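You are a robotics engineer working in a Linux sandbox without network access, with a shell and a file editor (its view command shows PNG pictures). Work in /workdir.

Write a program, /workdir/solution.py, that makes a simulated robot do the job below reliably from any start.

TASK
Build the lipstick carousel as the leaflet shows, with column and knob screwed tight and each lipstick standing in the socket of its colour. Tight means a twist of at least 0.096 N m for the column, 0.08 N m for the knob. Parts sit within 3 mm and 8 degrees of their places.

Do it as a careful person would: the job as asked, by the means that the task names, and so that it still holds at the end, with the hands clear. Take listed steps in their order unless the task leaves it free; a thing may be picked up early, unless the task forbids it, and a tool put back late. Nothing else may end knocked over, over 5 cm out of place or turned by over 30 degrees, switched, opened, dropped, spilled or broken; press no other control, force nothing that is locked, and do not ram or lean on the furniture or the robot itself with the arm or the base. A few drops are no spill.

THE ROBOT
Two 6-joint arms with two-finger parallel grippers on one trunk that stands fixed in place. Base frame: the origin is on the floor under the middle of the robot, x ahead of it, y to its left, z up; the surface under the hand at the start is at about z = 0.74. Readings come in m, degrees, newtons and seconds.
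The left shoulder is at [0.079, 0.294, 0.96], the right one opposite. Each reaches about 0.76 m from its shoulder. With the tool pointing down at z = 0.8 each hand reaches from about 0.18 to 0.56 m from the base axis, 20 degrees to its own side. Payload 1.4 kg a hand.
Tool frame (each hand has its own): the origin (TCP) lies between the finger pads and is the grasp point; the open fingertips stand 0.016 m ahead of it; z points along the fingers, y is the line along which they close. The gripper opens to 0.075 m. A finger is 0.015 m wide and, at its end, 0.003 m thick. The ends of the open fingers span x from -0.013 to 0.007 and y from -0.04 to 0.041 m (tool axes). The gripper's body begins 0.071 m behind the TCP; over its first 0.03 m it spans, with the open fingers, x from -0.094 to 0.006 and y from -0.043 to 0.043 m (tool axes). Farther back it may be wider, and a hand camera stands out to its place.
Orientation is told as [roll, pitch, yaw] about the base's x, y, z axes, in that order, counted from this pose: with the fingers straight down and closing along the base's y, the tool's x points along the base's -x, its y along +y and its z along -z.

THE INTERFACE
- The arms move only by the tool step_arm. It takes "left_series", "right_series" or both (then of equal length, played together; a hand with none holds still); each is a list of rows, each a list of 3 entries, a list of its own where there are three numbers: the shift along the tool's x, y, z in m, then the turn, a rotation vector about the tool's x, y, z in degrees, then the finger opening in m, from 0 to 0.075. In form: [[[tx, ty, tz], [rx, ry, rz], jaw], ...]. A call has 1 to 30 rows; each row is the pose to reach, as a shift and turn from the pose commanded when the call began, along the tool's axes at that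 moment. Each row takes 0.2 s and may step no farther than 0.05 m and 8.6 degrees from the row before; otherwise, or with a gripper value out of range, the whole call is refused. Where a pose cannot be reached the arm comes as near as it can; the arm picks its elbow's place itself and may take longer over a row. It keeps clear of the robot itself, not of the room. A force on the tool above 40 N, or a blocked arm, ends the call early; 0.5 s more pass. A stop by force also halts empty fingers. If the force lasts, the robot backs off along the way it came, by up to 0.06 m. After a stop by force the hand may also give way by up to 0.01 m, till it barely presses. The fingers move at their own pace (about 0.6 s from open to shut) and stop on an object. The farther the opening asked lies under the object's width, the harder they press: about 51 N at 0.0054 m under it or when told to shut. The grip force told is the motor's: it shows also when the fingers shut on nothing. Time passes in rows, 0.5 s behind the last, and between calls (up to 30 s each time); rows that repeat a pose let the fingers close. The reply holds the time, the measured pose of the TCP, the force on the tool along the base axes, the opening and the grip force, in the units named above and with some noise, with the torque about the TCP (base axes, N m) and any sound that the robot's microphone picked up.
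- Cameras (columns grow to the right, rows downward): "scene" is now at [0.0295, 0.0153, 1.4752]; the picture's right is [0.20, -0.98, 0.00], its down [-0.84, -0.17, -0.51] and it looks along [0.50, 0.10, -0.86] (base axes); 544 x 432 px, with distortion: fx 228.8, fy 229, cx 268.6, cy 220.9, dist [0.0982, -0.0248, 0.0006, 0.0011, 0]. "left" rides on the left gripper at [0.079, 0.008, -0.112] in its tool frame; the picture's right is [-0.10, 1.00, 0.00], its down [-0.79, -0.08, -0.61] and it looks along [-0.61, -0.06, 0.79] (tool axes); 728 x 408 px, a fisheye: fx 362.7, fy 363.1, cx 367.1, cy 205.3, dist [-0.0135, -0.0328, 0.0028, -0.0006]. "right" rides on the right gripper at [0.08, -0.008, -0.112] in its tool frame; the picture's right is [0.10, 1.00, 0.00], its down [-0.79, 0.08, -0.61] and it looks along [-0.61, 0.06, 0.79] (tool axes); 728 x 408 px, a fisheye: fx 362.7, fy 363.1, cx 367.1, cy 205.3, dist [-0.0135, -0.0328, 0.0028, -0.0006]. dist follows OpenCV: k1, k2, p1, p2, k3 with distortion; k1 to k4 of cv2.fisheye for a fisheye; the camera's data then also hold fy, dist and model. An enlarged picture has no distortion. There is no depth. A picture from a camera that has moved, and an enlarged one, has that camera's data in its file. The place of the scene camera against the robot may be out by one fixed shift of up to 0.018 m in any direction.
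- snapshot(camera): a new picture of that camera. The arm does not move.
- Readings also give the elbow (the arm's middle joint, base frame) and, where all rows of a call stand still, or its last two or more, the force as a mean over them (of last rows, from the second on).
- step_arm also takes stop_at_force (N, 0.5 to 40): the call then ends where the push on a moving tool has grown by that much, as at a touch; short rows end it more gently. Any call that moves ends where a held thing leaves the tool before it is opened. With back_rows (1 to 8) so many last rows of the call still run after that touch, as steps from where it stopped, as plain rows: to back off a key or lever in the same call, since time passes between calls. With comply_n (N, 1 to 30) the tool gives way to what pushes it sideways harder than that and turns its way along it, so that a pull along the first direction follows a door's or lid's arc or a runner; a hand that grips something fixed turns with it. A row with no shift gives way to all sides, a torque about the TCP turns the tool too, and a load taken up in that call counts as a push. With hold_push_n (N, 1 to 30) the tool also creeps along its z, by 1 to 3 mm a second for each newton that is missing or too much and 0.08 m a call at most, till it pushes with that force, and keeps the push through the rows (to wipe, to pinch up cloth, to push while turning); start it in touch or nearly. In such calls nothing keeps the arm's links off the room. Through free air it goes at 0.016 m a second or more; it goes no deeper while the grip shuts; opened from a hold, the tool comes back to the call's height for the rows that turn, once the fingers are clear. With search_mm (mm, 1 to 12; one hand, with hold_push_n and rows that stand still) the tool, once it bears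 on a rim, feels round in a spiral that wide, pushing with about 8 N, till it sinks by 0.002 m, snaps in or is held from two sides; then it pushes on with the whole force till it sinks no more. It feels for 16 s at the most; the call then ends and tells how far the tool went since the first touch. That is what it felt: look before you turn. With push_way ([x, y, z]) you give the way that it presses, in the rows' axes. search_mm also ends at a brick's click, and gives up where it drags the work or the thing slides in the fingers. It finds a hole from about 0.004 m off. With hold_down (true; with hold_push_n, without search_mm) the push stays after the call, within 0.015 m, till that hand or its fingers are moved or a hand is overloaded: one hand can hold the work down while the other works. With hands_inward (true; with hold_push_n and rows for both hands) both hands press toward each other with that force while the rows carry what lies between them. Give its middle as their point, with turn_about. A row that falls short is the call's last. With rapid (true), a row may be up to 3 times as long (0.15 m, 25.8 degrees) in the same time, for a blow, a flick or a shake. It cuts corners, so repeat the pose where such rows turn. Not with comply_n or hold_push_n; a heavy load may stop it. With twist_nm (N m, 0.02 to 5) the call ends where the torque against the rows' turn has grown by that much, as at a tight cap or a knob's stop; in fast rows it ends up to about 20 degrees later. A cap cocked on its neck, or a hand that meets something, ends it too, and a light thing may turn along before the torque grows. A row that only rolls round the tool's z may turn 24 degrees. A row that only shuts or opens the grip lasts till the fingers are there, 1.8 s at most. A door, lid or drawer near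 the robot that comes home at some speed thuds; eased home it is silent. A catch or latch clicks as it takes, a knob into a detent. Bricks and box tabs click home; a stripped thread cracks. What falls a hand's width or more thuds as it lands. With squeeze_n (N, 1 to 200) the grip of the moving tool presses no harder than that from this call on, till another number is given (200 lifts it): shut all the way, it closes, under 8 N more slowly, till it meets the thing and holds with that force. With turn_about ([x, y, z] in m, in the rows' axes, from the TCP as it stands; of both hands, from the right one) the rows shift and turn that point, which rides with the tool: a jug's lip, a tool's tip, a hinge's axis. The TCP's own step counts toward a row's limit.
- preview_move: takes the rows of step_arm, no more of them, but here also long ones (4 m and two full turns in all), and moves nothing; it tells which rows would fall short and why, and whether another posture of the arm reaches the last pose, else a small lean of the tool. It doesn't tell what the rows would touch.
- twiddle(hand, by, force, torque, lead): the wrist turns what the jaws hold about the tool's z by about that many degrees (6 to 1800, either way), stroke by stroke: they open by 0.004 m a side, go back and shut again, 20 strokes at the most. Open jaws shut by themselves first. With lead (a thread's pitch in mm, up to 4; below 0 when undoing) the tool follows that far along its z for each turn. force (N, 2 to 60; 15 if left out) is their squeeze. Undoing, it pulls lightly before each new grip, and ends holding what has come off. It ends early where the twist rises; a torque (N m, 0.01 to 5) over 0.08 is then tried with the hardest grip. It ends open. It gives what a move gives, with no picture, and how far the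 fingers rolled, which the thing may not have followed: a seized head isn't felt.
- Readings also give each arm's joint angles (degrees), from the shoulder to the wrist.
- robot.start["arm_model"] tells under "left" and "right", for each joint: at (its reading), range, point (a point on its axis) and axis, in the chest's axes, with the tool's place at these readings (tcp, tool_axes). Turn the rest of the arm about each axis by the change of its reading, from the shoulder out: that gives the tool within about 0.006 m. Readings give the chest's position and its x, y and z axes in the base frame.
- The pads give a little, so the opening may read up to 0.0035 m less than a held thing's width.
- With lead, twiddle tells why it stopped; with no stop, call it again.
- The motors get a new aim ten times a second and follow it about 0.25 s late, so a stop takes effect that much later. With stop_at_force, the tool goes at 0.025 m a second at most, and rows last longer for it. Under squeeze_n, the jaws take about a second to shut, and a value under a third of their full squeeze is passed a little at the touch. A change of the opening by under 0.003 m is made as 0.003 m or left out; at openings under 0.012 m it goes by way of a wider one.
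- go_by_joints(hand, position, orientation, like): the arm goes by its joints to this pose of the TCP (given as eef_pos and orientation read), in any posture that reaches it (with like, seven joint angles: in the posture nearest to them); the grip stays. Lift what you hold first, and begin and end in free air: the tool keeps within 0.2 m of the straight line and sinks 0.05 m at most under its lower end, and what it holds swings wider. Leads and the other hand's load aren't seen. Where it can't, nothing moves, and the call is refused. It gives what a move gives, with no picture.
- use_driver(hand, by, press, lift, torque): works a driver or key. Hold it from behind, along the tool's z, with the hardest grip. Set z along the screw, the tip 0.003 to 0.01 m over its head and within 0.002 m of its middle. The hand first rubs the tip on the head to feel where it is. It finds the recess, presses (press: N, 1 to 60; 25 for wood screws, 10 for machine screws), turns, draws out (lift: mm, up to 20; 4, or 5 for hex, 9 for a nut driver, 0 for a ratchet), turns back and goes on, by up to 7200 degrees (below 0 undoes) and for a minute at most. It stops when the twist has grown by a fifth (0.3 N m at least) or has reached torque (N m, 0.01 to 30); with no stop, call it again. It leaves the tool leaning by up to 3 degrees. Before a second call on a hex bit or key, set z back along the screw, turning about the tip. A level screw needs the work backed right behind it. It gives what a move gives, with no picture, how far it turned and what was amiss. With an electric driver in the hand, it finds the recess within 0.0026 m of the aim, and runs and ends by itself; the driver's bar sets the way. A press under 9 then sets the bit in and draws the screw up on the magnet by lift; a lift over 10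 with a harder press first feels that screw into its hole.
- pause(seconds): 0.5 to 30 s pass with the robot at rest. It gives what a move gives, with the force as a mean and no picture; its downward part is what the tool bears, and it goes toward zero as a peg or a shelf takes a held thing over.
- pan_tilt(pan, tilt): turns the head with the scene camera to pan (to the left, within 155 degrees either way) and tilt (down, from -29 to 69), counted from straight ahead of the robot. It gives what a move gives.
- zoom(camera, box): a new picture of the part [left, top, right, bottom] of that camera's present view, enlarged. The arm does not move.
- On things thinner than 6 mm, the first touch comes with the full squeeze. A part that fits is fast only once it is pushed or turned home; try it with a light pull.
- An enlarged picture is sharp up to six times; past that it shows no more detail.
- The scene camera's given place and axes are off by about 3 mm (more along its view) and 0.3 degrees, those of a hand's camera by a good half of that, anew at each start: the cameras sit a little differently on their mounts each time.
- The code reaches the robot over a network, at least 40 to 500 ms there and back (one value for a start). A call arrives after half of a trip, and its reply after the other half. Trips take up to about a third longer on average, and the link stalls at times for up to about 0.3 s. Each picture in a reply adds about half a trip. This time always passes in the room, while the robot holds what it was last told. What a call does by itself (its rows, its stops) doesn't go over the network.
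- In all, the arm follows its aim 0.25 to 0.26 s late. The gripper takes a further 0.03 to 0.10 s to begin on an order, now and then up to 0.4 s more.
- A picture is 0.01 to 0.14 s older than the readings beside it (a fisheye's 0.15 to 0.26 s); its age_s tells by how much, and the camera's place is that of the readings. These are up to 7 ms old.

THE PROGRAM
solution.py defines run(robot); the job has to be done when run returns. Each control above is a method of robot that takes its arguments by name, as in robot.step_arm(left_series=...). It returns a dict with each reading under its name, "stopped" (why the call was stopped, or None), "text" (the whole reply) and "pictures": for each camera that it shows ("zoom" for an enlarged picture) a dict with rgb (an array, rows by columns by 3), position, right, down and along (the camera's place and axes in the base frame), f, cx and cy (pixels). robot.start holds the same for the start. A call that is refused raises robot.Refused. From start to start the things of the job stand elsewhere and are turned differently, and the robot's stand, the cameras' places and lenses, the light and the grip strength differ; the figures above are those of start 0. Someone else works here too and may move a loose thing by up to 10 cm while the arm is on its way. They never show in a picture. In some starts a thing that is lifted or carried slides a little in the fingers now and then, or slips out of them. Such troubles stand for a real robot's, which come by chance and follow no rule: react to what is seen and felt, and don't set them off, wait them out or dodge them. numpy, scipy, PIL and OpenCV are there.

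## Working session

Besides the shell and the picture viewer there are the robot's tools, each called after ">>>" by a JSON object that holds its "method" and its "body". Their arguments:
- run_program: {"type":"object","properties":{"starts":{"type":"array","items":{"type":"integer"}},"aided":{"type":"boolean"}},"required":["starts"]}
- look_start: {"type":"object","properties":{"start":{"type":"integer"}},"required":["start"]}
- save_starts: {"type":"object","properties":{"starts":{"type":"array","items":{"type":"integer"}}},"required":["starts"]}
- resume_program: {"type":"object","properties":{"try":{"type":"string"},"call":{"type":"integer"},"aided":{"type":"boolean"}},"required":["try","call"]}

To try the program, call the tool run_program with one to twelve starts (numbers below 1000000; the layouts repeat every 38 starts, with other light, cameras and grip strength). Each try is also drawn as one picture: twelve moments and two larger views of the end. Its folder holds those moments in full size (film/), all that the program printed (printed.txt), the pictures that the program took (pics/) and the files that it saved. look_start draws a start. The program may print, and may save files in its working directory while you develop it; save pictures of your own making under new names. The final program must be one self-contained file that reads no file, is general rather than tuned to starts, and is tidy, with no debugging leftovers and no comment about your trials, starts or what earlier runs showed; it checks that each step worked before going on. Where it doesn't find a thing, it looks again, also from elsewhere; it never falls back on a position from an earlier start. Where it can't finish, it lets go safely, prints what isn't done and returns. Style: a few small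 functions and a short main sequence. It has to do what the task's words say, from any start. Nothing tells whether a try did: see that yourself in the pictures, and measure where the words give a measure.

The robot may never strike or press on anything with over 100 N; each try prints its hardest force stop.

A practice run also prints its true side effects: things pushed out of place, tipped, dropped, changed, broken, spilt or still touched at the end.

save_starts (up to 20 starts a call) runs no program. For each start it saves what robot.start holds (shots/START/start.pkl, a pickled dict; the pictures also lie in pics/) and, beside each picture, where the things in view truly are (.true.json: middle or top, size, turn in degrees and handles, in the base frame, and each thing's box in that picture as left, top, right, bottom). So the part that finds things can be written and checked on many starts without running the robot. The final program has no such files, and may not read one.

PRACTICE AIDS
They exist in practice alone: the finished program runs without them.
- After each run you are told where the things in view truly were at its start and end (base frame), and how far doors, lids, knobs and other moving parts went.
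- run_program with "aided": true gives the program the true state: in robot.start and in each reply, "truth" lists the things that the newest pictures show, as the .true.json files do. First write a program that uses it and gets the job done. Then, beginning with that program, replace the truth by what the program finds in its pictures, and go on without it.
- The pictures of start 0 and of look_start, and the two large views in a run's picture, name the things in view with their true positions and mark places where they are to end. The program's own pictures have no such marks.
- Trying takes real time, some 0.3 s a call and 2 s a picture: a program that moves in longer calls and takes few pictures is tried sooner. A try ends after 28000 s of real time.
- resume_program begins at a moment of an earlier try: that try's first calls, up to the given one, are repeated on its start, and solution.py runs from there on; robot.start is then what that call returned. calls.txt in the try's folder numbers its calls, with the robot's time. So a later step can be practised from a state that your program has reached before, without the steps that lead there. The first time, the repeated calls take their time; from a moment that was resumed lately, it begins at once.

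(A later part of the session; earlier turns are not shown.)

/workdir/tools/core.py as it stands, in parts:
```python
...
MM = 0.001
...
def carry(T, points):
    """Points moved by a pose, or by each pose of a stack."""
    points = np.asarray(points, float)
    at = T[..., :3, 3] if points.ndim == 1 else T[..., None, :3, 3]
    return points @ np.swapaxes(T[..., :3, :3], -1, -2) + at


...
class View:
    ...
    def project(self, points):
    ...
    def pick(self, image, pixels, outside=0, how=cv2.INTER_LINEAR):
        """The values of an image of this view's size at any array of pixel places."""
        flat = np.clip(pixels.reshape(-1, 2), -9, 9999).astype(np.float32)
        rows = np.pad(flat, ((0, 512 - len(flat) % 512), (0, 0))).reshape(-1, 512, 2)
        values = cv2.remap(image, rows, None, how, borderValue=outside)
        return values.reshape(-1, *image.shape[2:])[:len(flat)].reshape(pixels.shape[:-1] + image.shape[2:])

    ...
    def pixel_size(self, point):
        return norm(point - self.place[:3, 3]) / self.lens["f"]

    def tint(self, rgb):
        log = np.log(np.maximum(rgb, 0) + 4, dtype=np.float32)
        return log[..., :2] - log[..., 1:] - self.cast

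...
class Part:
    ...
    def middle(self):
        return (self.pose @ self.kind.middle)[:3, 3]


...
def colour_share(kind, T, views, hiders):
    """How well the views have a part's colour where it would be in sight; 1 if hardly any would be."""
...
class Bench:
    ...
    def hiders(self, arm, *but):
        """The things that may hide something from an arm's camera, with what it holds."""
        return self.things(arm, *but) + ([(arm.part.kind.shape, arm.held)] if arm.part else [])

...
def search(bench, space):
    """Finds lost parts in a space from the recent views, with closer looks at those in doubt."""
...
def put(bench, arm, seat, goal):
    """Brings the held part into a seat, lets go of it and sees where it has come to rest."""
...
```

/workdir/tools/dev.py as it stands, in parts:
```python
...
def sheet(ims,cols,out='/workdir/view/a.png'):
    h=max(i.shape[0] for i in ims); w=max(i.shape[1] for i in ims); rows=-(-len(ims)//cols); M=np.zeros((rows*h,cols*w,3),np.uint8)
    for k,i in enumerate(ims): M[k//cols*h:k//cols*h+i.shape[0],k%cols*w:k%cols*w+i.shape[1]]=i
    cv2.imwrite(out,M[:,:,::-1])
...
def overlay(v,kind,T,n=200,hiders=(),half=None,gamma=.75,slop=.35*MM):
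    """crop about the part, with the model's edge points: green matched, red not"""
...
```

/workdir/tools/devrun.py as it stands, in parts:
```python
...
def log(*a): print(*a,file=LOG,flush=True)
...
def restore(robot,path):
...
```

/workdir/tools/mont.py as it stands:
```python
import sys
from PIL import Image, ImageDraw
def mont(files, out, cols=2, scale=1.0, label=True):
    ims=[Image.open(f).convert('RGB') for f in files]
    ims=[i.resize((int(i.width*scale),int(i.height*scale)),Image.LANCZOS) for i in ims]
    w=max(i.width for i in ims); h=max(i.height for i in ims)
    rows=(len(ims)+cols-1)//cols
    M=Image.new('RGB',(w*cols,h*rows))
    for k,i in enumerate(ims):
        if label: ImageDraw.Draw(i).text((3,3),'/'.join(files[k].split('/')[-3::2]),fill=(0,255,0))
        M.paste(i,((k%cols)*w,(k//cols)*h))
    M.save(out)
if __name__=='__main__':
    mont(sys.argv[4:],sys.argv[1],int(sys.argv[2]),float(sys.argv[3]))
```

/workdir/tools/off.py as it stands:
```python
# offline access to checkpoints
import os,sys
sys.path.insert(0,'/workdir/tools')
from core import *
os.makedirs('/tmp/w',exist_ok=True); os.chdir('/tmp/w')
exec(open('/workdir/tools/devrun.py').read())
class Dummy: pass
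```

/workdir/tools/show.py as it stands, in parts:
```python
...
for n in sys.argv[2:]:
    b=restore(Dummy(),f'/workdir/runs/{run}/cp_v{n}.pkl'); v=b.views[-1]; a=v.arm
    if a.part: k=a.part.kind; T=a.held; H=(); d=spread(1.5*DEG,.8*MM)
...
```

```bash
cd /workdir; python tools/sum.py 028_start5 | grep -v creep| head -70; python tools/sum.py 028_start6 | grep -v creep| head -100
```

```text
== 028_start5  !! build_in call 948: the divider does  | 20 takes trouble 26 the divider does not get into its seat
 # 9 build_in lower tier call 77
 !! call 89 gone: purple lipstick ([-0.1,-0.5,-0.1],90.1,90)
 # 10 build_in divider call 101
 found call 111 [('purple','l','[-150,-93,-3]',90,1)]
 # 14 check divider call 219
 # 15 build_in column call 233
   TRUTH call 265 column at [0,3,135] t0 off 5
   grip [0,-0,0,-0,-0.1,0.5] 0.76/85 U ([-1.3,-3.5,-2.8],0.3,0)
 # 16 screw column call 281
   TRUTH call 285 column at [0,0,103] t0 off 4
   firm no stop
   firm no stop
 # 17 build_in upper tier call 347
   TRUTH call 350 divider at [-45,7,59] t6 off 5
   carousel False [0,0,0] 0.32/240 [0.5,-0] l foot[0,0,33]y-91t0
 # 18 build_in knob call 369
   TRUTH call 393 divider at [45,-6,59] t6 off 5
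 # 19 screw knob call 393
   TRUTH call 396 knob at [0,1,154] t0 off 10
   firm no stop
   firm no stop
   firm no stop
   firm no stop
   firm no stop
   TRUTH call 553 divider at [46,-8,59] t6 off 5
   TRUTH call 553 divider at [-43,15,59] t6 off 4
 !! screw call 553: the knob is not tight
 !! pinch call 573: the fingers did not find the part
   TRUTH call 579 bearing ring at [33,-4,20] t0 off 33
   TRUTH call 579 lower tier at [33,-3,39] t0 off 33
   TRUTH call 579 divider at [39,-48,59] t0 off 37
   TRUTH call 579 divider at [-11,-12,59] t6 off 31
   TRUTH call 579 divider at [25,41,59] t6 off 13
   TRUTH call 579 divider at [79,0,59] t6 off 37
   TRUTH call 579 upper tier at [34,-3,118] t0 off 34
   TRUTH call 579 column at [34,-3,99] t0 off 34
   TRUTH call 579 knob at [34,-3,145] t0 off 34
   firm no stop
 # 23 build_in pink lipstick call 682
   TRUTH call 725 lipstick at [38,38,147] t0 off 4
 # 24 build_in purple lipstick call 725
 !! take call 730: things have moved
 !! call 749 gone: purple lipstick ([26,13,0],90,90)
   TRUTH call 749 lipstick at [-71,-238,10] t90 off 29
   part [0,0,0,0,0,0] 0.00/100  ([26,13,0],90,90)
 !! call 753 gone: purple lipstick ([26,13,0],90,90)
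   TRUTH call 778 lipstick at [74,13,147] t0 off 6
   TRUTH call 778 lipstick at [32,40,147] t0 off 5
   TRUTH call 778 lipstick at [-6,7,147] t0 off 5
   part [0.4,-0.1,0,0.1,-0.4,-0.3] 0.50/100  ([-3.5,3.3,-0.3],0.4,0)
   TRUTH call 781 lipstick at [12,-38,147] t0 off 5
 # 26 check divider call 826
   part [4.6,-4,-5.6,-0.9,8.4,8.5] 0.64/400  ([16.4,5.5,8.3],6,6)
 !! call 843 gone: divider ([16.4,5.5,8.3],6,6)
 !! see_part call 843: the divider is not where it should be
 found call 857 [('divide','l','[98,5,69]',123,0)]
 !! build_in call 870: the divider does not get into its seat
 !! build_in call 883: the divider does not get into its seat
 !! build_in call 896: the divider does not get into its seat
 !! build_in call 909: the divider does not get into its seat
 !! build_in call 922: the divider does not get into its seat
 !! build_in call 935: the divider does not get into its seat
 !! build_in call 948: the divider does not get into its seat
== 028_start6  !! set_down call 1364: there is no plac | 19 takes trouble 23 there is no place to set the pink lipstick down
 # 
   made room orange lipstick
 # 10 build_in divider call 113
   TRUTH call 123 divider at [-22,42,83] t1 off 6
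   grip [1.6,1.3,0,-1.3,1.9,-0.6] 0.90/48  ([-0.5,1.7,5.3],2.2,1)
   dabs [-4.9,-4.6,-5,-4.5,-4.4,-4.8,-4.7,-4.6,-4.4] [0,0,0]
   enter False [0.2,-11.4,-0.1,9.7,1.2,19.1] [-5.1  6.5 24.2]
   TRUTH call 148 bearing ring at [2,-2,20] t0 off 4
   TRUTH call 148 lower tier at [2,-3,39] t0 off 5
   TRUTH call 148 divider at [-28,45,80] t2 off 6
   grip [-0.1,-0.4,0.1,0.4,-0.5,0.1] 0.90/48  ([-0.6,1.4,5.5],1.6,2)
   dabs [4.6,1.5,1.4,4.6,4.8,4.6,0.1,4.4,4.4] [0,0,0]
   enter False [0.1,-9.9,0.2,5,-1.1,9.9] [ 1.3 -0.8  6.3]
   TRUTH call 178 divider at [-16,36,84] t4 off 6
   grip [0.2,0.3,0.1,-0.1,0.2,-0.2] 0.96/48  ([-1.3,2.2,5.8],0.5,4)
   enter False [0.1,-0.7,0.1,1.7,0.2,11.8] [-3.2  2.7  9.9]
   grip [0.4,-0,-0.1,0.2,0.4,-0.2] 0.90/48  ([-0.6,1.7,5.5],0.4,4)
   dabs [-4.2,-4.6,-4.5,-4.7,-4.4,-4.5,-4.1,-4.2,-4.3] [0,0,0]
   enter False [0.7,-11,0.4,7.9,1.1,18.9] [-4.1  5.3 23.2]
 !! put call 214: the divider does not go in
   TRUTH call 218 bearing ring at [4,-5,20] t0 off 4
   TRUTH call 218 lower tier at [4,-5,39] t0 off 4
   TRUTH call 218 divider at [50,85,57] t5 off 6
   grip [-0.2,-0.5,0.4,0.5,-0.3,0.1] 0.81/48  ([-1.8,0.4,6],0.9,5)
   dabs [-3.9,-3.9,-3.9,-3.6,-3.7,-3.5,-3.9,-3.8,-3.7] [0,0,0]
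   enter False [0.4,-10.1,-0.7,4.2,-0.2,20] [-1.4 -0.9 13.2]
   TRUTH call 242 divider at [50,87,55] t4 off 6
   grip [-0.5,-0,0.1,-0.1,-0.4,-0.1] 0.83/48  ([-2.1,0.5,5.3],0.5,4)
   dabs [-3.1,-3.1,-2.8,-2.9,-3.3,-2.9,-3.2,7.2] [0,0.9,-0]
   TRUTH call 271 divider at [56,87,30] t0 off 8
   part [0.6,0.1,-0.5,-0.1,-0,-0] 0.72/100  ([-8.1,0.7,-0],0.6,0)
   part [-1.5,0,-0.2,0.1,2.2,-0] 0.79/100  ([-7.9,3.6,-0.1],1,0)
   TRUTH call 281 divider at [-10,31,91] t0 off 9
   grip [-10.2,-4.7,-0.3,4.8,-10.4,1.1] 0.76/46  ([-2.4,2.1,0.1],11.2,0)
 # 12 build_in divider call 325
   TRUTH call 335 divider at [23,-42,82] t7 off 8
   grip [-0.4,0.4,0,-0.5,-0.2,-0.3] 0.79/38  ([0,-1.5,7.3],0.2,7)
   dabs [-1.6,-1.6,-1.9,-1.8,-1.9,-1.8,-1.6,-1.5,-1.7] [0,0,0]
   enter False [0.2,-10.3,0.7,3.7,1.8,16.2] [-5.   4.4 11.2]
   TRUTH call 359 divider at [23,-42,81] t6 off 8
   TRUTH call 359 divider at [-36,-25,59] t0 off 4
   grip [0.1,0.2,-0,-0.3,0.4,-0.4] 0.87/38  ([-0.2,-0.5,7.2],0.3,6)
   dabs [-1.4,-1.9,-1.7,-1.8,-1.3,-1.9,-1.5,-1.5,-1.6] [0,0,0]
   enter False [1,-10.6,-0.3,8.4,2.6,16.2] [-3.5  2.9  8.5]
   grip [1,0.5,0,-0.5,1.1,-0.2] 0.95/38  ([-0.9,-0.9,6.6],0.7,7)
   dabs [-2.1,-2,-1.8,-2,-2.1,-1.9,-2,-2.1,-2.1] [0,0,0]
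   enter False [0.2,-10.3,0,5.8,1.2,16.5] [-0.6  0.   9.8]
   TRUTH call 407 divider at [29,-42,84] t6 off 7
   grip [0.3,0.3,-0,-0.3,0.4,-0.1] 0.84/38  ([-0.9,-0.1,6.6],0.3,6)
   enter False [0.4,-1.2,-0.1,4.2,-0.1,7.3] [-3.9  2.7  0.1]
 !! put call 420: the divider does not go in
   TRUTH call 424 divider at [47,88,53] t6 off 7
   grip [-0.3,3.9,-0.2,-9.6,-1.4,-0] 0.79/42  ([-7.8,0.1,6.8],4,6)
   dabs [-1.3,-1.2,-1.2,6.7] [-0,0.4,0]
   TRUTH call 445 divider at [57,87,30] t0 off 9
   part [0.3,-0.3,-0.1,-0,-0.3,-0.1] 0.78/100  ([-9.2,0.6,-0.1],0.5,0)
   part [-1.6,-0.1,-0.3,0.2,2.5,-0.1] 0.87/100  ([-9.1,3.9,-0.2],1.4,0)
   TRUTH call 456 divider at [29,-50,91] t0 off 10
   grip [-0,-0.3,-0.2,0.7,-0.2,0.1] 0.86/37  ([-5.2,8.2,-0.3],0.7,0)
   enter False [-0.3,-0.4,0.3,0.6,1.5,10.1] [2.1 0.9 8.2]
   TRUTH call 468 divider at [31,-50,87] t1 off 9
   TRUTH call 468 divider at [-33,-30,59] t6 off 6
   grip [-0.1,-0.3,-0.3,0.9,-0.2,0.1] 0.81/37  ([-4.6,7.4,0.2],0.1,1)
   enter False [0.1,-0.7,0.1,2.3,-0,9.4] [-4.6  3.6  7.5]
   grip [0.1,-0.4,-0.2,0.7,0.1,0.1] 0.70/37  ([-4.7,7.4,-0.1],0.4,1)
   enter False [-0,-1,0.4,2.2,1.6,9.8] [ 2.5 -0.3  8.3]
   grip [0.1,-0.2,-0.3,0.6,0.1,0] 0.65/37  ([-4.4,7.2,0.3],0.8,1)
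   enter False [-0.3,-0.5,0.2,1.6,1.1,9.6] [ 1.8  0.1 11. ]
 !! put call 499: the divider does not go in
   TRUTH call 503 divider at [57,86,63] t1 off 9
   grip [0.4,-0.6,-0.5,1.1,1.2,0.5] 0.62/37  ([-7.7,0.8,0.4],0.9,1)
   dabs [1.8,3,3,2.1,1.9,6.4] [0,1,0]
   part [0.9,0.2,0.2,0,0.1,0.2] 0.74/100  ([-6.9,1.6,0.2],1,0)
   part [-1.9,0.1,0,-0,2.1,0] 0.78/100  ([-6.8,4.6,0.3],1,0)
   grip [0,0.2,-0.1,0.3,-0.4,0.4] 0.82/38  ([-4.2,6.5,0.6],0.2,0)
   enter False [-0.2,-0.5,0.3,0.3,0.5,6.8] [-2.9  1.9  2.1]
   TRUTH call 555 divider at [33,-48,91] t1 off 8
   TRUTH call 555 divider at [-30,-33,59] t6 off 8
   grip [0.2,-0.6,-0.6,1.7,0.2,0.1] 0.76/38  ([-3.9,5.5,0.2],0.8,1)
   dabs [1.4,0.7,1.4,1.5,0.8,2,1.6,4.7,2.1] [0,0,0]
   enter False [-0.1,-10.1,0.1,5.1,-0.4,12.3] [ 0.4 -1.2  1. ]
   grip [-0.2,0.4,-0,-0.3,-0.2,-0.1] 0.76/38  ([-4.6,5.1,0.3],0.6,1)
   enter False [0,-0.3,-0.3,0.8,-0.4,6.4] [-4.5  2.9  4.1]
   TRUTH call 591 divider at [34,-46,87] t1 off 6
   grip [-0.3,0,-0,0.1,-0.4,0] 0.79/38  ([-3.6,4.6,-0],0.6,1)
   enter False [0.1,-0.3,0,0.9,0.2,7] [ 0.6 -0.1  3.3]
 !! put call 600: the divider does not go in
   TRUTH call 604 divider at [54,88,63] t0 off 7
   grip [-0.1,0.2,-0.1,0.5,0.1,0.5] 0.82/38  ([-6.2,0.4,0.8],0.4,0)
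   dabs [1.2,1,1.3,1.4,7.4] [-0,0.8,0]
   part [-2.2,0.1,-0.3,-0.1,1.3,-0] 0.56/100  ([-6,3.4,-0],2.2,0)
   enter False [-0.1,-0.3,-0.1,0.6,-0.1,6.5] [-5.3  3.3 -0.4]
 # 13 build_in divider call 668
   TRUTH call 680 divider at [44,24,83] t3 off 7
   grip [0.5,-0.5,0.2,0.2,-0,-0.3] 0.80/44  ([-1.5,0.3,6.6],0.7,3)
   dabs [1.9,1.9,2,2.1,1.9,3.4,1.5,1.8,2] [0,0,0]
   enter False [-0.3,-10.2,-0.1,5.1,-1.1,12.4] [ 1.7 -3.1  3.1]
   grip [0.3,-0.4,0,0.4,0.3,0.2] 0.89/46  ([-1.9,0.3,6.8],0.8,3)
   dabs [2.1,2.1,1.9,2.1,3.5,4.6,4.3,4.5,4.6] [0,0,0]
```

```bash
cd /workdir; python tools/sum.py 028_start7 | grep -v creep| head -70; cat runs/028*/log.txt | grep creep | awk '{print $4,$5}' | sort | tail -40 | tr '\n' ' '
```

```text
== 028_start7  !! set_down call 407: there is no place | 8 takes trouble 13 there is no place to set the divider down
 # 
 # 9 build_in lower tier call 77
   stopped 87 row 16 (left hand): the held thing left the tool
 !! put call 87: the left arm was stopped in row 16 (left hand): the held thing left the tool; the commanded pose is now the measured one
   TRUTH call 94 lower tier at [-4,143,55] t34 off 145
   TRUTH call 94 divider at [83,178,30] t0 off 35
   TRUTH call 94 divider at [59,146,30] t4 off 10
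   TRUTH call 94 divider at [53,88,30] t0 off 5
 !! call 97 gone: divider ([-5.5,-0.2,-0.1],0,0)
 !! call 97 gone: divider ([-0.6,0.4,-0.2],0.1,0)
 !! call 97 gone: divider ([-10,2,-0.3],0,4)
 !! call 97 gone: divider ([-10.1,32,-0.2],0,4)
 !! call 109 gone: divider ([0,-0.8,-0.1],0,0)
 !! call 151 gone: divider ([0.1,-0.8,-0.3],0.1,0)
 !! call 174 gone: divider ([-0.1,-0.7,0],0,0)
   TRUTH call 177 divider at [49,118,30] t0 off 30
 !! call 193 gone: divider ([-0.1,-0.7,0],0,0)
 !! search call 193: no outlook on that place
 !! call 202 gone: divider ([-0.2,-0.8,0.1],0,0)
 !! call 218 gone: divider ([0,-0.6,-0.2],0,0)
 found call 241 [('divide','l','[49,118,30]',0,1),('divide','l','[53,88,30]',0,1),('divide','l','[53,87,30]',0,1),('lower ','l','[-4,142,55]',34,0)]
 # 11 build_in divider call 289
 !! call 300 gone: divider ([-5.7,-59.2,0.1],0,4)
 # 12 build_in divider call 315
 found call 324 [('divide','l','[83,179,30]',0,1)]
   TRUTH call 350 divider at [46,8,59] t0 off 4
   TRUTH call 350 divider at [-7,47,59] t0 off 5
 # 13 build_in divider call 350
   part [6.4,0,-0.4,-9.4,-2,-0.8] 0.67/100  ([-20.8,0.7,-0.8],0.8,4)
 !! take call 354: things have moved
   part [5.7,0.3,-0.6,-0.1,0.7,0] 0.69/100  ([-20.8,-1.6,-0.9],6.4,4)
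 !! call 367 gone: column ([281,-54,612.7],90.1,90)
 !! call 367 gone: knob ([-64,-3,11.7],0.1,90)
   TRUTH call 367 bearing ring at [-11,0,30] t6 off 16
   TRUTH call 367 lower tier at [-9,1,48] t6 off 14
   TRUTH call 367 divider at [-49,-9,77] t18 off 19
   TRUTH call 367 divider at [12,-22,104] t3 off 23
   TRUTH call 367 divider at [39,8,64] t9 off 8
   TRUTH call 367 divider at [-15,46,69] t12 off 13
   TRUTH call 367 upper tier at [114,-312,9] t9 off 5
   TRUTH call 367 lipstick at [31,-187,16] t96 off 50
   TRUTH call 367 lipstick at [-153,142,-2] t90 off 17
   TRUTH call 367 lipstick at [41,-279,15] t95 off 55
   TRUTH call 367 lipstick at [2,-105,26] t96 off 46
   TRUTH call 367 lipstick at [-143,-501,-2] t90 off 248
   TRUTH call 367 column at [-383,-81,-600] t90 off 676
   TRUTH call 367 knob at [160,-54,2] t90 off 65
 !! follow_carousel call 367: the carousel is not where it should be
   TRUTH call 371 divider at [71,117,62] t1 off 22
   grip [0,-11.3,0,9.6,-0.3,1.1] 0.74/31 U ([-18.3,-0.4,-0.4],11.2,1)
   dabs [1.5,1.7,1.6,1.6,2,1.8,6.5] [0,-2,-0]
   enter False [0.6,0.4,0.3,-4.2,0.1,7.4] [-1.   0.8  5.6]
   TRUTH call 395 bearing ring at [-13,1,20] t0 off 16
   TRUTH call 395 lower tier at [-13,1,39] t0 off 16
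   TRUTH call 395 divider at [-59,-9,59] t0 off 16
   TRUTH call 395 divider at [64,119,54] t12 off 17
   TRUTH call 395 divider at [31,13,59] t6 off 17
   TRUTH call 395 divider at [-21,46,59] t6 off 15
   TRUTH call 395 lipstick at [29,-187,10] t90 off 51
   TRUTH call 395 lipstick at [38,-277,10] t90 off 55
   TRUTH call 395 lipstick at [-4,-134,10] t90 off 57
   grip [-0.1,-26.8,-1.2,16.8,1.3,3] 0.88/42 U ([-13.5,-0.2,4.2],26.7,12)
   TRUTH call 398 divider at [47,89,51] t37 off 15
   grip [0.3,-1.3,-0.1,1.6,0.3,0.5] 0.57/42 U ([-11.6,0.2,8.8],2.6,37)
   TRUTH call 401 divider at [41,88,50] t28 off 16
   grip [0.5,0.4,-0.1,-0.3,0.4,-0.1] 0.62/42 U ([-14.8,-1.5,4.6],2.1,28)
 !! put call 401: the divider does not go in
 !! set_down call 402: there is no place to set the divider down
 !! set_down call 403: there is no place to set the divider down
2 [-0.0,-0.1,0.1,0.4,0.2,0.7] 2 [-0.0,-0.1,0.1,0.7,-0.3,1.0] 2 [-0.0,0.1,-0.0,-0.5,0.0,-0.4] 2 [-0.0,0.1,0.0,-0.2,0.0,-0.5] 2 [-0.0,0.1,0.1,-0.4,-0.2,-0.5] 2 [-0.1,-0.1,-0.0,0.2,-0.4,1.1] 2 [-0.1,-0.3,0.1,1.0,-0.5,0.9] 2 [-0.1,0.1,0.2,-0.0,-0.4,-0.6] 2 [-0.1,0.2,-0.1,-0.8,-1.1,-0.1] 2 [-0.1,0.2,0.1,-0.7,-0.5,-0.5] 2 [-0.2,-0.1,-0.1,0.6,-0.8,0.1] 2 [-0.2,0.2,0.3,-0.3,-0.3,-0.3] 2 [-0.2,0.3,-0.1,-0.3,-0.6,-2.0] 2 [0.0,-0.1,0.0,0.8,0.5,0.7] 2 [0.1,-0.2,-0.1,0.1,-0.1,1.5] 2 [0.1,0.0,0.1,-0.2,0.5,-0.4] 2 [0.1,0.1,-0.0,-0.4,0.4,-0.4] 2 [0.1,0.1,0.1,-0.7,0.5,-1.0] 2 [0.1,0.3,-0.1,-1.6,0.6,-1.5] 2 [0.2,-0.4,0.1,0.9,0.6,1.2] 2 [0.2,0.2,-0.0,-0.4,0.4,-1.0] 3 [-0.1,0.3,-0.2,-0.6,-1.0,-0.5] 
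```

```bash
cd /workdir
grep -n -A40 "^## 13 " runs/028_start7/log.txt | grep -v TRUTH | head -14 | cut -c1-200; sed -n 348,370p runs/028_start7/calls.txt | tr '\n' ';'; ls runs/028_start7/pics/*.png | tail -12 | tr '\n' ' '; python tools/sum.py 028_start6 | grep -v creep| tail -n +101 | grep -v "dabs\|enter" | tail -75
```

```text
69:## 13 build_in divider call 350 t 892
70- take divider right call 350 merit -0.8 w 3 at [-16.0,0.0,42.0] tilts 52 52 from [47.0,149.0,0.0] to [8.0,-46.0,29.0] 0
71-   part [6.4,0.0,-0.4,-9.4,-2.0,-0.8] 0.67/100  ([-20.8, 0.7, -0.8], 0.8, 4)
72- !! take call 354: things have moved
73- take divider right call 354 merit -0.3 w 3 at [-13.0,0.0,35.0] tilts 29 28 from [38.0,147.0,-1.0] to [8.0,-46.0,29.0] 0
74-   creep call 355 2 [-0.0,0.1,0.1,-0.4,-0.2,-0.5]
75-   part [5.7,0.3,-0.6,-0.1,0.7,0.0] 0.69/100  ([-20.8, -1.6, -0.9], 6.4, 4)
76- !! call 367 gone: column ([281.0, -54.0, 612.7], 90.1, 90)
77- !! call 367 gone: knob ([-64.0, -3.0, 11.7], 0.1, 90)
92- !! follow_carousel call 367: the carousel is not where it should be
94-   carousel True [0.5,1.4,-1.0] 0.40/224 [1.8,-2.9] l foot[-11.0,1.0,43.0]y-133t6
95-   grip [0.0,-11.3,0.0,9.6,-0.3,1.1] 0.74/31 UNLOCATED ([-18.3, -0.4, -0.4], 11.2, 1)
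96-   dabs [1.5,1.7,1.6,1.6,2.0,1.8,6.5] [0.0,-2.0,-0.0]
97-   enter False [0.6,0.4,0.3,-4.2,0.1,7.4] [-1.   0.8  5.6]
348 891.2 s step_arm;349 892.3 s pause;350 892.4 s snapshot;351 897.0 s step_arm;352 900.9 s step_arm;353 902.0 s pause;354 902.1 s snapshot;355 905.5 s step_arm;356 906.7 s pause;357 907.8 s pause;358 907.9 s snapshot;359 909.6 s step_arm;360 911.3 s step_arm;361 912.3 s step_arm;362 913.9 s step_arm;363 915.7 s step_arm;364 920.3 s step_arm;365 924.1 s step_arm;366 925.2 s pause;367 925.4 s snapshot;368 929.1 s step_arm;369 935.0 s step_arm;370 936.1 s pause;runs/028_start7/pics/366_right.png runs/028_start7/pics/369_right.png runs/028_start7/pics/372_right.png runs/028_start7/pics/380_right.png runs/028_start7/pics/396_right.png runs/028_start7/pics/400_right.png runs/028_start7/pics/404_right.png runs/028_start7/pics/414_right.png runs/028_start7/pics/418_right.png runs/028_start7/pics/443_right.png runs/028_start7/pics/446_right.png runs/028_start7/pics/449_right.png    TRUTH call 734 divider at [43,19,82] t2 off 7
   grip [-0.1,0.4,-0,-0.4,-0.2,-0.1] 0.96/46  ([-1.7,0,6.3],0.7,2)
   TRUTH call 763 divider at [45,18,84] t3 off 7
   TRUTH call 763 divider at [-15,33,59] t6 off 5
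   grip [0.1,0.2,-0.1,-1,-0.4,-1] 0.91/46  ([-2.8,0.4,5.2],0.4,3)
 !! put call 794: the divider does not go in
   TRUTH call 798 divider at [48,118,53] t2 off 6
   TRUTH call 798 divider at [-13,34,59] t6 off 7
   grip [-0.4,1.5,0.1,-1.6,-0.4,-0.4] 0.90/48  ([-4,0.6,5],2.2,2)
   TRUTH call 813 divider at [53,117,30] t0 off 5
   TRUTH call 813 divider at [32,-44,59] t6 off 4
   part [0,0.5,-0.2,0.2,-0.3,0.7] 0.73/100  ([-4.5,0.7,0.7],0.5,0)
   part [0.4,-0.4,-0,1,0.2,0.3] 0.81/100  ([-3.8,0.7,0.9],0.5,0)
   TRUTH call 824 divider at [50,22,92] t0 off 5
   grip [-0.4,0.7,0,-0.1,-0.1,0.4] 0.90/50  ([-4.5,-1,0.2],0.7,0)
 !! call 841 gone: divider ([-3,-2.3,-0],0,4)
   part [-4.4,-2,0.2,0.2,-0.5,0.3] 0.90/100  ([-3.6,-0.1,0.2],4.9,4)
 # 14 check divider call 841
   TRUTH call 852 divider at [28,-47,59] t6 off 4
 # 15 build_in column call 855
 !! call 867 gone: knob ([-1.8,0.7,-0.6],0,0)
   TRUTH call 867 column at [4,-9,136] t1 off 5
   grip [0.3,0.1,-0,-0.3,-0.7,0.8] 0.77/81 U ([-0.1,3.7,-1.8],0.9,1)
 !! call 940 gone: purple lipstick ([-1.9,2.2,0.6],0.1,0)
   TRUTH call 940 divider at [-18,31,59] t6 off 4
   part [-0,-0.2,-0,0.2,0.1,-1.1] 0.87/100 U ([-0.7,3.1,-1.1],0.2,0)
 # 16 screw column call 940
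 found call 951 [('purple','l','[-18,-164,37]',0,1),('knob','l','[-77,-161,14]',0,1)]
   TRUTH call 956 column at [8,-6,103] t0 off 5
 # 17 build_in upper tier call 1036
   TRUTH call 1059 divider at [45,20,59] t6 off 4
 # 18 build_in knob call 1059
   TRUTH call 1091 divider at [46,15,59] t6 off 5
 # 19 screw knob call 1091
   TRUTH call 1094 knob at [7,-6,154] t0 off 10
 # 21 build_in red lipstick call 1238
   TRUTH call 1259 lipstick at [-172,-64,-2] t90 off 8
 # 22 build_in orange lipstick call 1282
   part [0.2,-0.1,0,0.2,0.4,-0.1] 0.73/100 U ([-3.4,0.8,-0.1],0.2,0)
 # 23 build_in pink lipstick call 1312
   grip [-1.3,1.4,-0.2,-1.9,-1.8,-1.2] 0.89/61  ([-3.4,1.1,0.2],10,11)
   TRUTH call 1329 lipstick at [102,-8,244] t12 off 8
   grip [0,-0,0,-0.1,-0.1,0.1] 0.89/61 U ([-7.1,-2.9,-2.4],11.7,12)
   grip [0.1,-0.1,0,-0.1,-0,0] 0.90/61  ([-3.8,-0.1,-0.7],13.2,14)
 !! put call 1337: the pink lipstick does not go in
   grip [11.1,4.3,0,-5.8,14.2,3.6] 0.89/71  ([-3.1,5.1,3.1],10.7,11)
   TRUTH call 1345 lipstick at [-32,-285,33] t42 off 10
   grip [45.8,16.9,-0.4,-13.1,36.1,17.4] 0.70/94  ([-2.4,4.4,-2],47.7,42)
   TRUTH call 1351 lipstick at [-67,-337,166] t155 off 13
   TRUTH call 1351 lipstick at [-29,-165,36] t25 off 11
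   grip [-36,-2.1,0.7,-2,38.3,-4.7] 0.60/114 U ([-1.1,3.9,-3.1],152.4,155)
   TRUTH call 1357 lipstick at [-69,-344,163] t154 off 6
   grip [-0.1,-0.3,0.1,-0.1,-0.7,-0.6] 0.68/113 U ([0.8,4.5,-3.9],151.1,154)
 !! put call 1357: the pink lipstick does not go in
 !! set_down call 1358: there is no place to set the pink lipstick down
 !! set_down call 1359: there is no place to set the pink lipstick down
 !! set_down call 1360: there is no place to set the pink lipstick down
 !! set_down call 1361: there is no place to set the pink lipstick down
   stopped 1362 row 3 (right hand): the force on the tool passed its limit at 40 N (th
 !! set_down call 1362: the right arm was stopped in row 3 (right hand): the force on the tool passed its limit at 40 N (the readings are from after the stop); the comman
 !! set_down call 1363: there is no place to set the pink lipstick down
 !! set_down call 1364: there is no place to set the pink lipstick down
```

```bash
cd /workdir; grep -A32 "^## 23 " runs/028_start6/log.txt | cut -c1-170 | sed 's/\.0\b//g; s/, /,/g'; P=runs/028_start7/pics; python tools/mont.py view/a.png 2 0.8 $P/404_right.png $P/414_right.png runs/028_start7/film/10*.png runs/028_start7/film/11*.png
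```

```text
## 23 build_in pink lipstick call 1312 t 2601
 take pink lipstick right call 1312 merit -0.4 w 19 at [-7,0,59] tilts 34 34 from [66,-212,1] to [21,33,111] 0
   part [-0,-0,-0,0,-0.3,0] 0.95/100  ([-2.1,1.8,1.5],0.2,0)
   creep call 1322 2 [-0.2,0.3,-0.1,-0.3,-0.6,-2]
   grip [-1.3,1.4,-0.2,-1.9,-1.8,-1.2] 0.89/61  ([-3.4,1.1,0.2],10,11)
   creep call 1326 2 [-0.1,0.2,0.1,-0.7,-0.5,-0.5]
   TRUTH call 1329 lipstick at [102,-8,244] t12 off 8
   grip [0,-0,0,-0.1,-0.1,0.1] 0.89/61 UNLOCATED ([-7.1,-2.9,-2.4],11.7,12)
   creep call 1330 2 [0.2,-0.4,0.1,0.9,0.6,1.2]
   carousel False [0,0,0] 0.24/6 [4.6,-5.9] l foot[7,-7,33]y-90t0
   grip [0,-0,-0,-0.1,-0.1,0.1] 0.89/63  ([-2.6,0.6,1],10.7,11)
   creep call 1334 2 [0.1,-0.2,-0.1,0.1,-0.1,1.5]
   grip [0.1,-0.1,0,-0.1,-0,0] 0.90/61  ([-3.8,-0.1,-0.7],13.2,14)
 !! put call 1337: the pink lipstick does not go in
   creep call 1339 2 [-0.2,-0.1,-0.1,0.6,-0.8,0.1]
   grip [11.1,4.3,0,-5.8,14.2,3.6] 0.89/71  ([-3.1,5.1,3.1],10.7,11)
   TRUTH call 1345 lipstick at [-32,-285,33] t42 off 10
   grip [45.8,16.9,-0.4,-13.1,36.1,17.4] 0.70/94  ([-2.4,4.4,-2],47.7,42)
   creep call 1348 2 [-0.1,0.2,-0.1,-0.8,-1.1,-0.1]
   TRUTH call 1351 lipstick at [-67,-337,166] t155 off 13
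   TRUTH call 1351 lipstick at [-29,-165,36] t25 off 11
   grip [-36,-2.1,0.7,-2,38.3,-4.7] 0.60/114 UNLOCATED ([-1.1,3.9,-3.1],152.4,155)
   creep call 1353 3 [-0.1,0.3,-0.2,-0.6,-1,-0.5]
   TRUTH call 1357 lipstick at [-69,-344,163] t154 off 6
   grip [-0.1,-0.3,0.1,-0.1,-0.7,-0.6] 0.68/113 UNLOCATED ([0.8,4.5,-3.9],151.1,154)
 !! put call 1357: the pink lipstick does not go in
 !! set_down call 1358: there is no place to set the pink lipstick down
 !! set_down call 1359: there is no place to set the pink lipstick down
 !! set_down call 1360: there is no place to set the pink lipstick down
 !! set_down call 1361: there is no place to set the pink lipstick down
   stopped 1362 row 3 (right hand): the force on the tool passed its limit at 40 N (th
 !! set_down call 1362: the right arm was stopped in row 3 (right hand): the force on the tool passed its limit at 40 N (the readings are from after the stop); the comman
 !! set_down call 1363: there is no place to set the pink lipstick down
```

View /workdir/view/a.png

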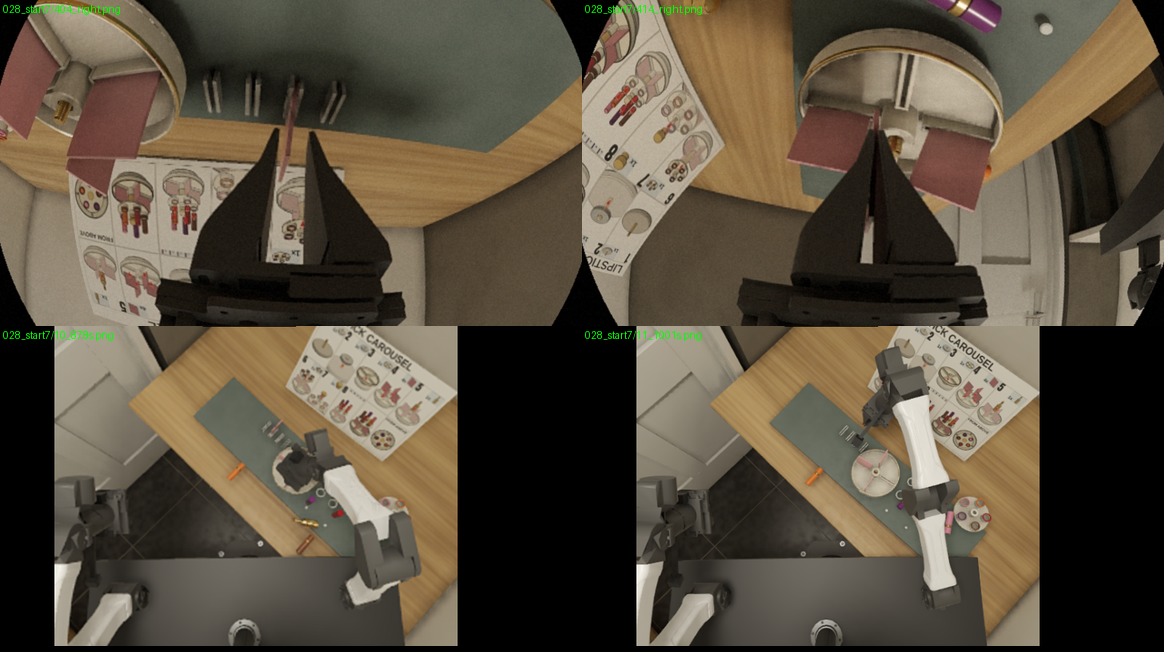

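```bash
cd /workdir; export PYTHONPATH=$PYTHONPATH:/workdir/tools OMP_NUM_THREADS=1
cat > /tmp/a.py <<'E'
from off import *
import dev,re,glob
ims=[]
for run,ns in (('028_start4',[481,520,550,744,1065]),('028_start5',[89]),('028_start6',[841,867,940]),('028_start7',[109,174,202])):
  L=open(f'/workdir/runs/{run}/log.txt').read()
  for n in ns:
    b=restore(Dummy(),f'/workdir/runs/{run}/cp_v{n}.pkl'); v=b.views[-1]
    name=re.search(f'call {n} gone: ([a-z ]+?) \\(',L)[1]
    for p in b.parts:
      if p.kind.name==name and p.state=='lost' and p.pose is not None and v.pixel_size(p.middle)<1.1*MM:
        H=b.hiders(v.arm,p); c=colour_share(p.kind,p.pose,[v],H)
        if c>.12: continue
        im=dev.overlay(v,p.kind,p.pose,240,H,half=.07); P=carry(p.pose,p.kind.inside); cv2.putText(im,f'{run[-1]} {n} {name[:6]} {c:.2f}',(2,12),0,.5,(0,255,255)); ims.append(im)
        print(run,n,name,v.located,v.project(p.middle[None]).round(),np.median(v.tint(v.pick(v.rgb,v.project(P)).astype(np.float32)),0),np.median(v.pick(v.rgb,v.project(P)),0)); break
dev.sheet(ims,4)
E
python /tmp/a.py
```

```text
028_start4 481 purple lipstick True [[301.  99.]] [0.13 0.22] [105.  75.  59.]
028_start4 520 brown lipstick True [[411. 123.]] [0.22 0.2 ] [72.5 60.  46.5]
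028_start4 550 purple lipstick True [[369.  92.]] [0.16 0.32] [90.5 68.  44.5]
028_start4 744 red lipstick True [[ 91. 156.]] [0.12 0.17] [117.  100.5  83. ]
028_start4 1065 purple lipstick True [[657. 127.]] [0.31 0.11] [139.  103.   93.5]
028_start5 89 purple lipstick True [[384. 287.]] [0.11 0.2 ] [72.  54.  50.5]
028_start6 867 knob False [[311.  62.]] [0.49 0.1 ] [108.  66.  60.]
028_start6 940 purple lipstick False [[376.  85.]] [0.34 0.68] [115.  81.  38.]
028_start7 109 divider True [[285. 120.]] [0.05 0.05] [205.  197.  176.5]
028_start7 174 divider True [[355. 119.]] [0.07 0.16] [112. 100.  78.]
028_start7 202 divider True [[350. 155.]] [0.07 0.16] [107.5  95.5  74.5]
```

View /workdir/view/a.png

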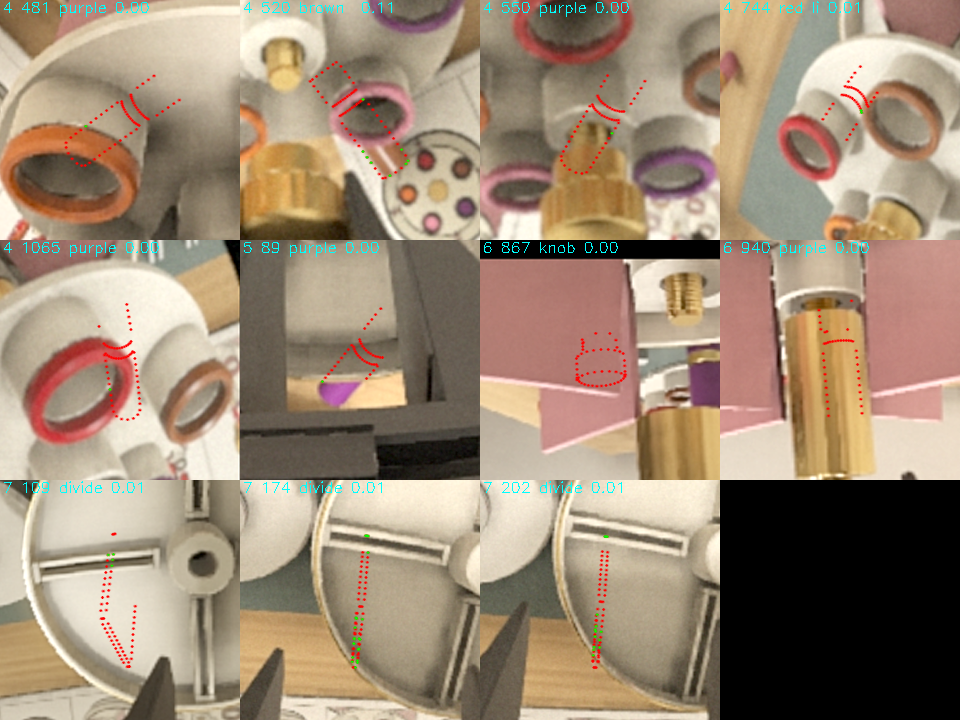

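```bash
cd /workdir; for r in 4 5 6; do echo == $r; grep -h "^## .* screw\|before\|stroke\|firm\|stopped.*torque\|screwed\|not tight\|pinch call" runs/028_start$r/log.txt | sed 's/\.0\b//g; s/   stopped \([0-9]*\) row \([0-9]*\).*/S\2/; s/   firm no stop/N/; s/r tier[^ ]* //g' | tr '\n' ' ' | sed 's/##/\n##/g' | cut -c1-700; echo; done; cat tools/x8.py | head -50
```

```text
== 4

## 16 screw column call 395 t 861    before column[1,0,103]y-155t0  stroke left 150 deg at [-5,0,56] tilt 31 S4 S4    screwed column[1,0,99]y-154t0 knob[-165,-76,2]y153t0 l foot[1,0,33]y-90t0 
## 19 screw knob call 533 t 1180    before knob[1,1,154]y-159t0  stroke left 135 deg at [-3,0,19] tilt 35 N N N S4 S6 N N N N S4  !! screw call 738: the knob is not tight    before knob[5,4,145]y173t0  stroke left 135 deg at [-5,0,21] tilt 34 N N N S4 N S3 N N N N  !! screw call 862: the knob is not tight    before knob[6,4,145]y168t0  stroke left 127.5 deg at [-4,0,16] tilt 27 N S3 S3 N S3 N S3 S3    screwed column[6,5,99]y171t0 knob[6,5,145]y166t0 l foot[6,5,33]y-124t0 

== 5

## 16 screw column call 281 t 571    before column[0,0,103]y-99t0  stroke right 210 deg at [-1,0,53] tilt 7 N N S3 S3    screwed column[0,0,99]y-100t0 knob[-62,-190,14]y-90t0 l foot[0,0,33]y-91t0 
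## 19 screw knob call 393 t 838    before knob[0,1,154]y-169t0  stroke right 157.5 deg at [-4,0,15] tilt 28 S5 N N S3 S3 N S3 N S3 N  !! screw call 553: the knob is not tight    before knob[1,1,145]y-172t0  stroke left 157.5 deg at [-4,0,15] tilt 28  !! pinch call 573: the fingers did not find the part    before knob[1,1,145]y-172t0  stroke left 157.5 deg at [-4,0,15] tilt 28 S3 N S6 S4    screwed column[35,-3,99]y-173t0 knob[35,-3,145]y119t0 l foot[35,-3,33]y-164t0 

== 6

## 16 screw column call 940 t 1767    before column[8,-6,103]y78t0  stroke left 135 deg at [-2,0,51] tilt 22 S3 S4    screwed column[8,-7,99]y78t0 knob[-75,-163,14]y-5t0 l foot[8,-7,33]y-90t0 
## 19 screw knob call 1091 t 2099    before knob[7,-6,154]y-18t0  stroke left 127.5 deg at [-4,0,20] tilt 33 S3 S15    screwed column[7,-7,99]y77t0 knob[7,-7,145]y-19t0 l foot[7,-7,33]y-90t0 

U=np.repeat([1/DEG,1/MM],3)
def fetch(bench,part,goals,depth,base=None):
    move=best_move(bench,part,goals,depth+12*MM); arm=move.arm; goal=move.goal
    log(part.kind.name,arm.side,round(move.merit,2))
    take(bench,part,move)
    view=bench.look(arm); g=arm.grip; f=see_grip(arm,view,4*DEG,1*MM)
    log('   grip',(gap(inv(g),inv(arm.grip))*U).round(2),round(f.share,2),f.total,view.located,vs_truth(bench,part.kind,f.pose))
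    bench.travel(arm,shift(z=depth+12*MM)@goal@arm.grip)
    view=bench.look(arm); g=arm.grip; f=see_grip(arm,view,2*DEG,.7*MM); keep(view,f'{bench.robot.n}')
    log('   grip',(gap(inv(g),inv(arm.grip))*U).round(2),round(f.share,2),f.total,view.located,vs_truth(bench,part.kind,f.pose))
    if base:
        f=refit(base,view,spread([.2*DEG,.2*DEG,3*DEG],[.5*MM,.5*MM,.2*MM])); log('   base',(gap(base.pose,f.pose)*U).round(2),round(f.share,2),f.total)
        goal=f.pose@inv(base.pose)@goal; base.pose=f.pose
    return arm,goal,move
def off(arm,goal): return (gap(HERE,inv(goal)@arm.tool@inv(arm.grip))*U).round(1)
def scan(arm,goal,depth,offsets):
    for _ in range(3): arm.sink(shift(z=depth+2.5*MM)@goal@arm.grip); log('  practice',off(arm,goal),arm.force)
    for x,y in offsets:
        arm.sink(goal@shift(x*MM,y*MM,depth-3*MM)@arm.grip,touch=True); log('  peck',x,y,off(arm,goal)[3:],arm.force)
def release(bench,arm,part,goal,width):
    arm.jaws(width+SPARE); arm.part=None; part.state='built'; part.pose=goal
    arm.move(arm.tool@BACK,10*MM); view=bench.look(arm); keep(view,f'{bench.robot.n}')
    f=refit(part,view,spread([1*DEG,1*DEG,2*DEG],1*MM)); log('   after',(gap(goal,f.pose)*U).round(2),round(f.share,2),f.total,vs_truth(bench,part.kind,goal))
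def peck_in(arm,goal,depth):
    for _ in range(2): arm.sink(shift(z=depth+2.5*MM)@goal@arm.grip)
    for k in range(25):
        x,y=.42*np.sqrt(k)*np.array([np.cos(2.4*k),np.sin(2.4*k)]); g=goal@shift(x*MM,y*MM)
        arm.sink(shift(z=depth-3*MM)@g@arm.grip,touch=True); log('  peck',k,off(arm,goal)[3:],arm.force)
        if arm.force[2]<3 and off(arm,goal)[5]<depth/MM-2: return g
    raise Trouble('not in')
def extra(r): return {k:v for k,v in r.items() if not k.startswith(('left_','right_','chest','head','pictures','truth','text'))}
def still(arm,n=2,**kw):
    r=arm.robot.step_arm(**{arm.side+'_series':[[[0,0,0],[0,0,0],arm.opening]]*n},**kw); arm.take_in(r); return r
def feel(arm,goal,push=6,mm=4):
    t=arm.reply['clock']; r=still(arm,2,hold_push_n=push,search_mm=mm,push_way=(-arm.tool[2,:3]).tolist()); log('  feel',round(r['clock']-t,1),extra(r),off(arm,goal),arm.force)
    still(arm); log('  then',off(arm,goal),arm.force); arm.aim=nudge(arm.read,arm.lag)
def wiggle(arm,goal,top,bottom,r,n=24):
    k=np.arange(n); x,y=r*np.sin(2*np.pi*k/5),r*np.sin(2*np.pi*k/7); z=np.linspace(top,bottom,n)
    arm.drive([*(shift(x,y,z)@goal@arm.grip),shift(z=bottom)@goal@arm.grip],touch=True); log('  wiggle',off(arm,goal),arm.force)
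def hover(arm,T):
    for _ in range(3):
        arm.move(T,8*MM)
        if arm.miss(T)<1*MM: break
def tr(robot,*names): return [(o['name'][-6:],o['centre'],o['yaw'],o['tilt']) for o in robot.seen or [] if any(n in o['name'] for n in names)]
def go_in(arm,goal,depth,free=None):
    arm.settle(shift(z=depth+3*MM)@goal@arm.grip); log('start',off(arm,goal),arm.force)
    wiggle(arm,goal,depth+1.5*MM,depth-5*MM,2*MM,18)
def strokes(bench,arm,part):
    things=bench.things(part,*bench.arms); grips=grips_for(part.kind)
    grips=grips[(grips['width']>20*MM)&(grips['tool'][:,2,2]<-np.cos(30*DEG))]
```

```bash
cd /workdir; grep -A12 "screw call 553" runs/028_start5/log.txt | grep -v TRUTH | cut -c1-170;  sed -n 553,582p runs/028_start5/calls.txt | tr '\n' ';'; grep -A12 "^## 24" runs/028_start5/log.txt | cut -c1-170 | sed 's/\.0\b//g; s/, /,/g'; ls runs/028_start5/pics/*.png | awk -F/ '{print $4}' | sed -n 60,75p | tr '\n' ' '; grep -c snapshot <(head -579 runs/028_start5/calls.txt)
```

```text
 !! screw call 553: the knob is not tight
   before knob[1.0,1.0,145.0]y-172t0
 stroke left 157.5 deg at [-4.0,0.0,15.0] tilt 28
   carousel True [-0.1,-1.0,1.2] 0.68/288 [0.6,0.6] l foot[1.0,1.0,33.0]y-94t0
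 !! pinch call 573: the fingers did not find the part
   before knob[1.0,1.0,145.0]y-172t0
 stroke left 157.5 deg at [-4.0,0.0,15.0] tilt 28
553 1261.8 s snapshot;554 1268.8 s step_arm;555 1274.7 s step_arm;556 1275.8 s pause;557 1276.0 s snapshot;558 1278.5 s step_arm;559 1280.6 s step_arm;560 1285.8 s step_arm;561 1287.3 s step_arm;562 1292.5 s step_arm;563 1293.8 s step_arm;564 1294.8 s step_arm;565 1295.9 s step_arm;566 1297.0 s step_arm;567 1299.2 s step_arm;568 1301.7 s step_arm;569 1303.1 s step_arm;570 1305.4 s step_arm;571 1306.9 s step_arm;572 1308.0 s step_arm;573 1310.2 s step_arm;574 1312.3 s step_arm;575 1313.7 s step_arm;576 1315.8 s step_arm;577 1317.7 s step_arm;578 1318.9 s pause;579 1319.0 s snapshot;580 1322.7 s step_arm;581 1323.7 s step_arm;582 1324.8 s step_arm;## 24 build_in purple lipstick call 725 t 1598
 take purple lipstick left call 725 merit -3 w 19 at [11,0,59] tilts 16 16 from [-114,-93,-3] to [-27,316,10] 90
   part [-0,-0,0.3,-0,1,0] 0.91/100  ([0.2,0.6,-0.6],90,90)
 !! take call 730: things have moved
 take purple lipstick right call 730 merit -2.8 w 19 at [11,0,59] tilts 16 16 from [-114,-92,-3] to [-27,-256,10] 90
   part [-0,-0,0,-0.1,-0.5,0] 0.94/100  ([0.2,0,-0.6],90,90)
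   grip [-0.7,-0.3,-0,0.2,-0.7,1] 0.79/24  ([0,-0.5,-0.7],90.8,90)
   let go [1.2,0.8,-0.1,-2.2,1.1,4] [ 0.5 -7.4 18.6]
 !! call 749 gone: purple lipstick ([26,13,0],90,90)
   TRUTH call 749 lipstick at [-71,-238,10] t90 off 29
   part [0,0,0,0,0,0] 0.00/100  ([26,13,0],90,90)
 !! call 753 gone: purple lipstick ([26,13,0],90,90)
   part [-0.9,-0.2,1.7,-24.1,-13.2,0.7] 0.90/200  ([1,-0.7,0.2],90.9,90)
419_right.png 422_right.png 429_right.png 443_right.png 447_right.png 611_right.png 615_left.png 638_left.png 688_left.png 691_left.png 695_left.png 699_right.png 707_right.png 719_right.png 722_right.png 731_right.png 59
```

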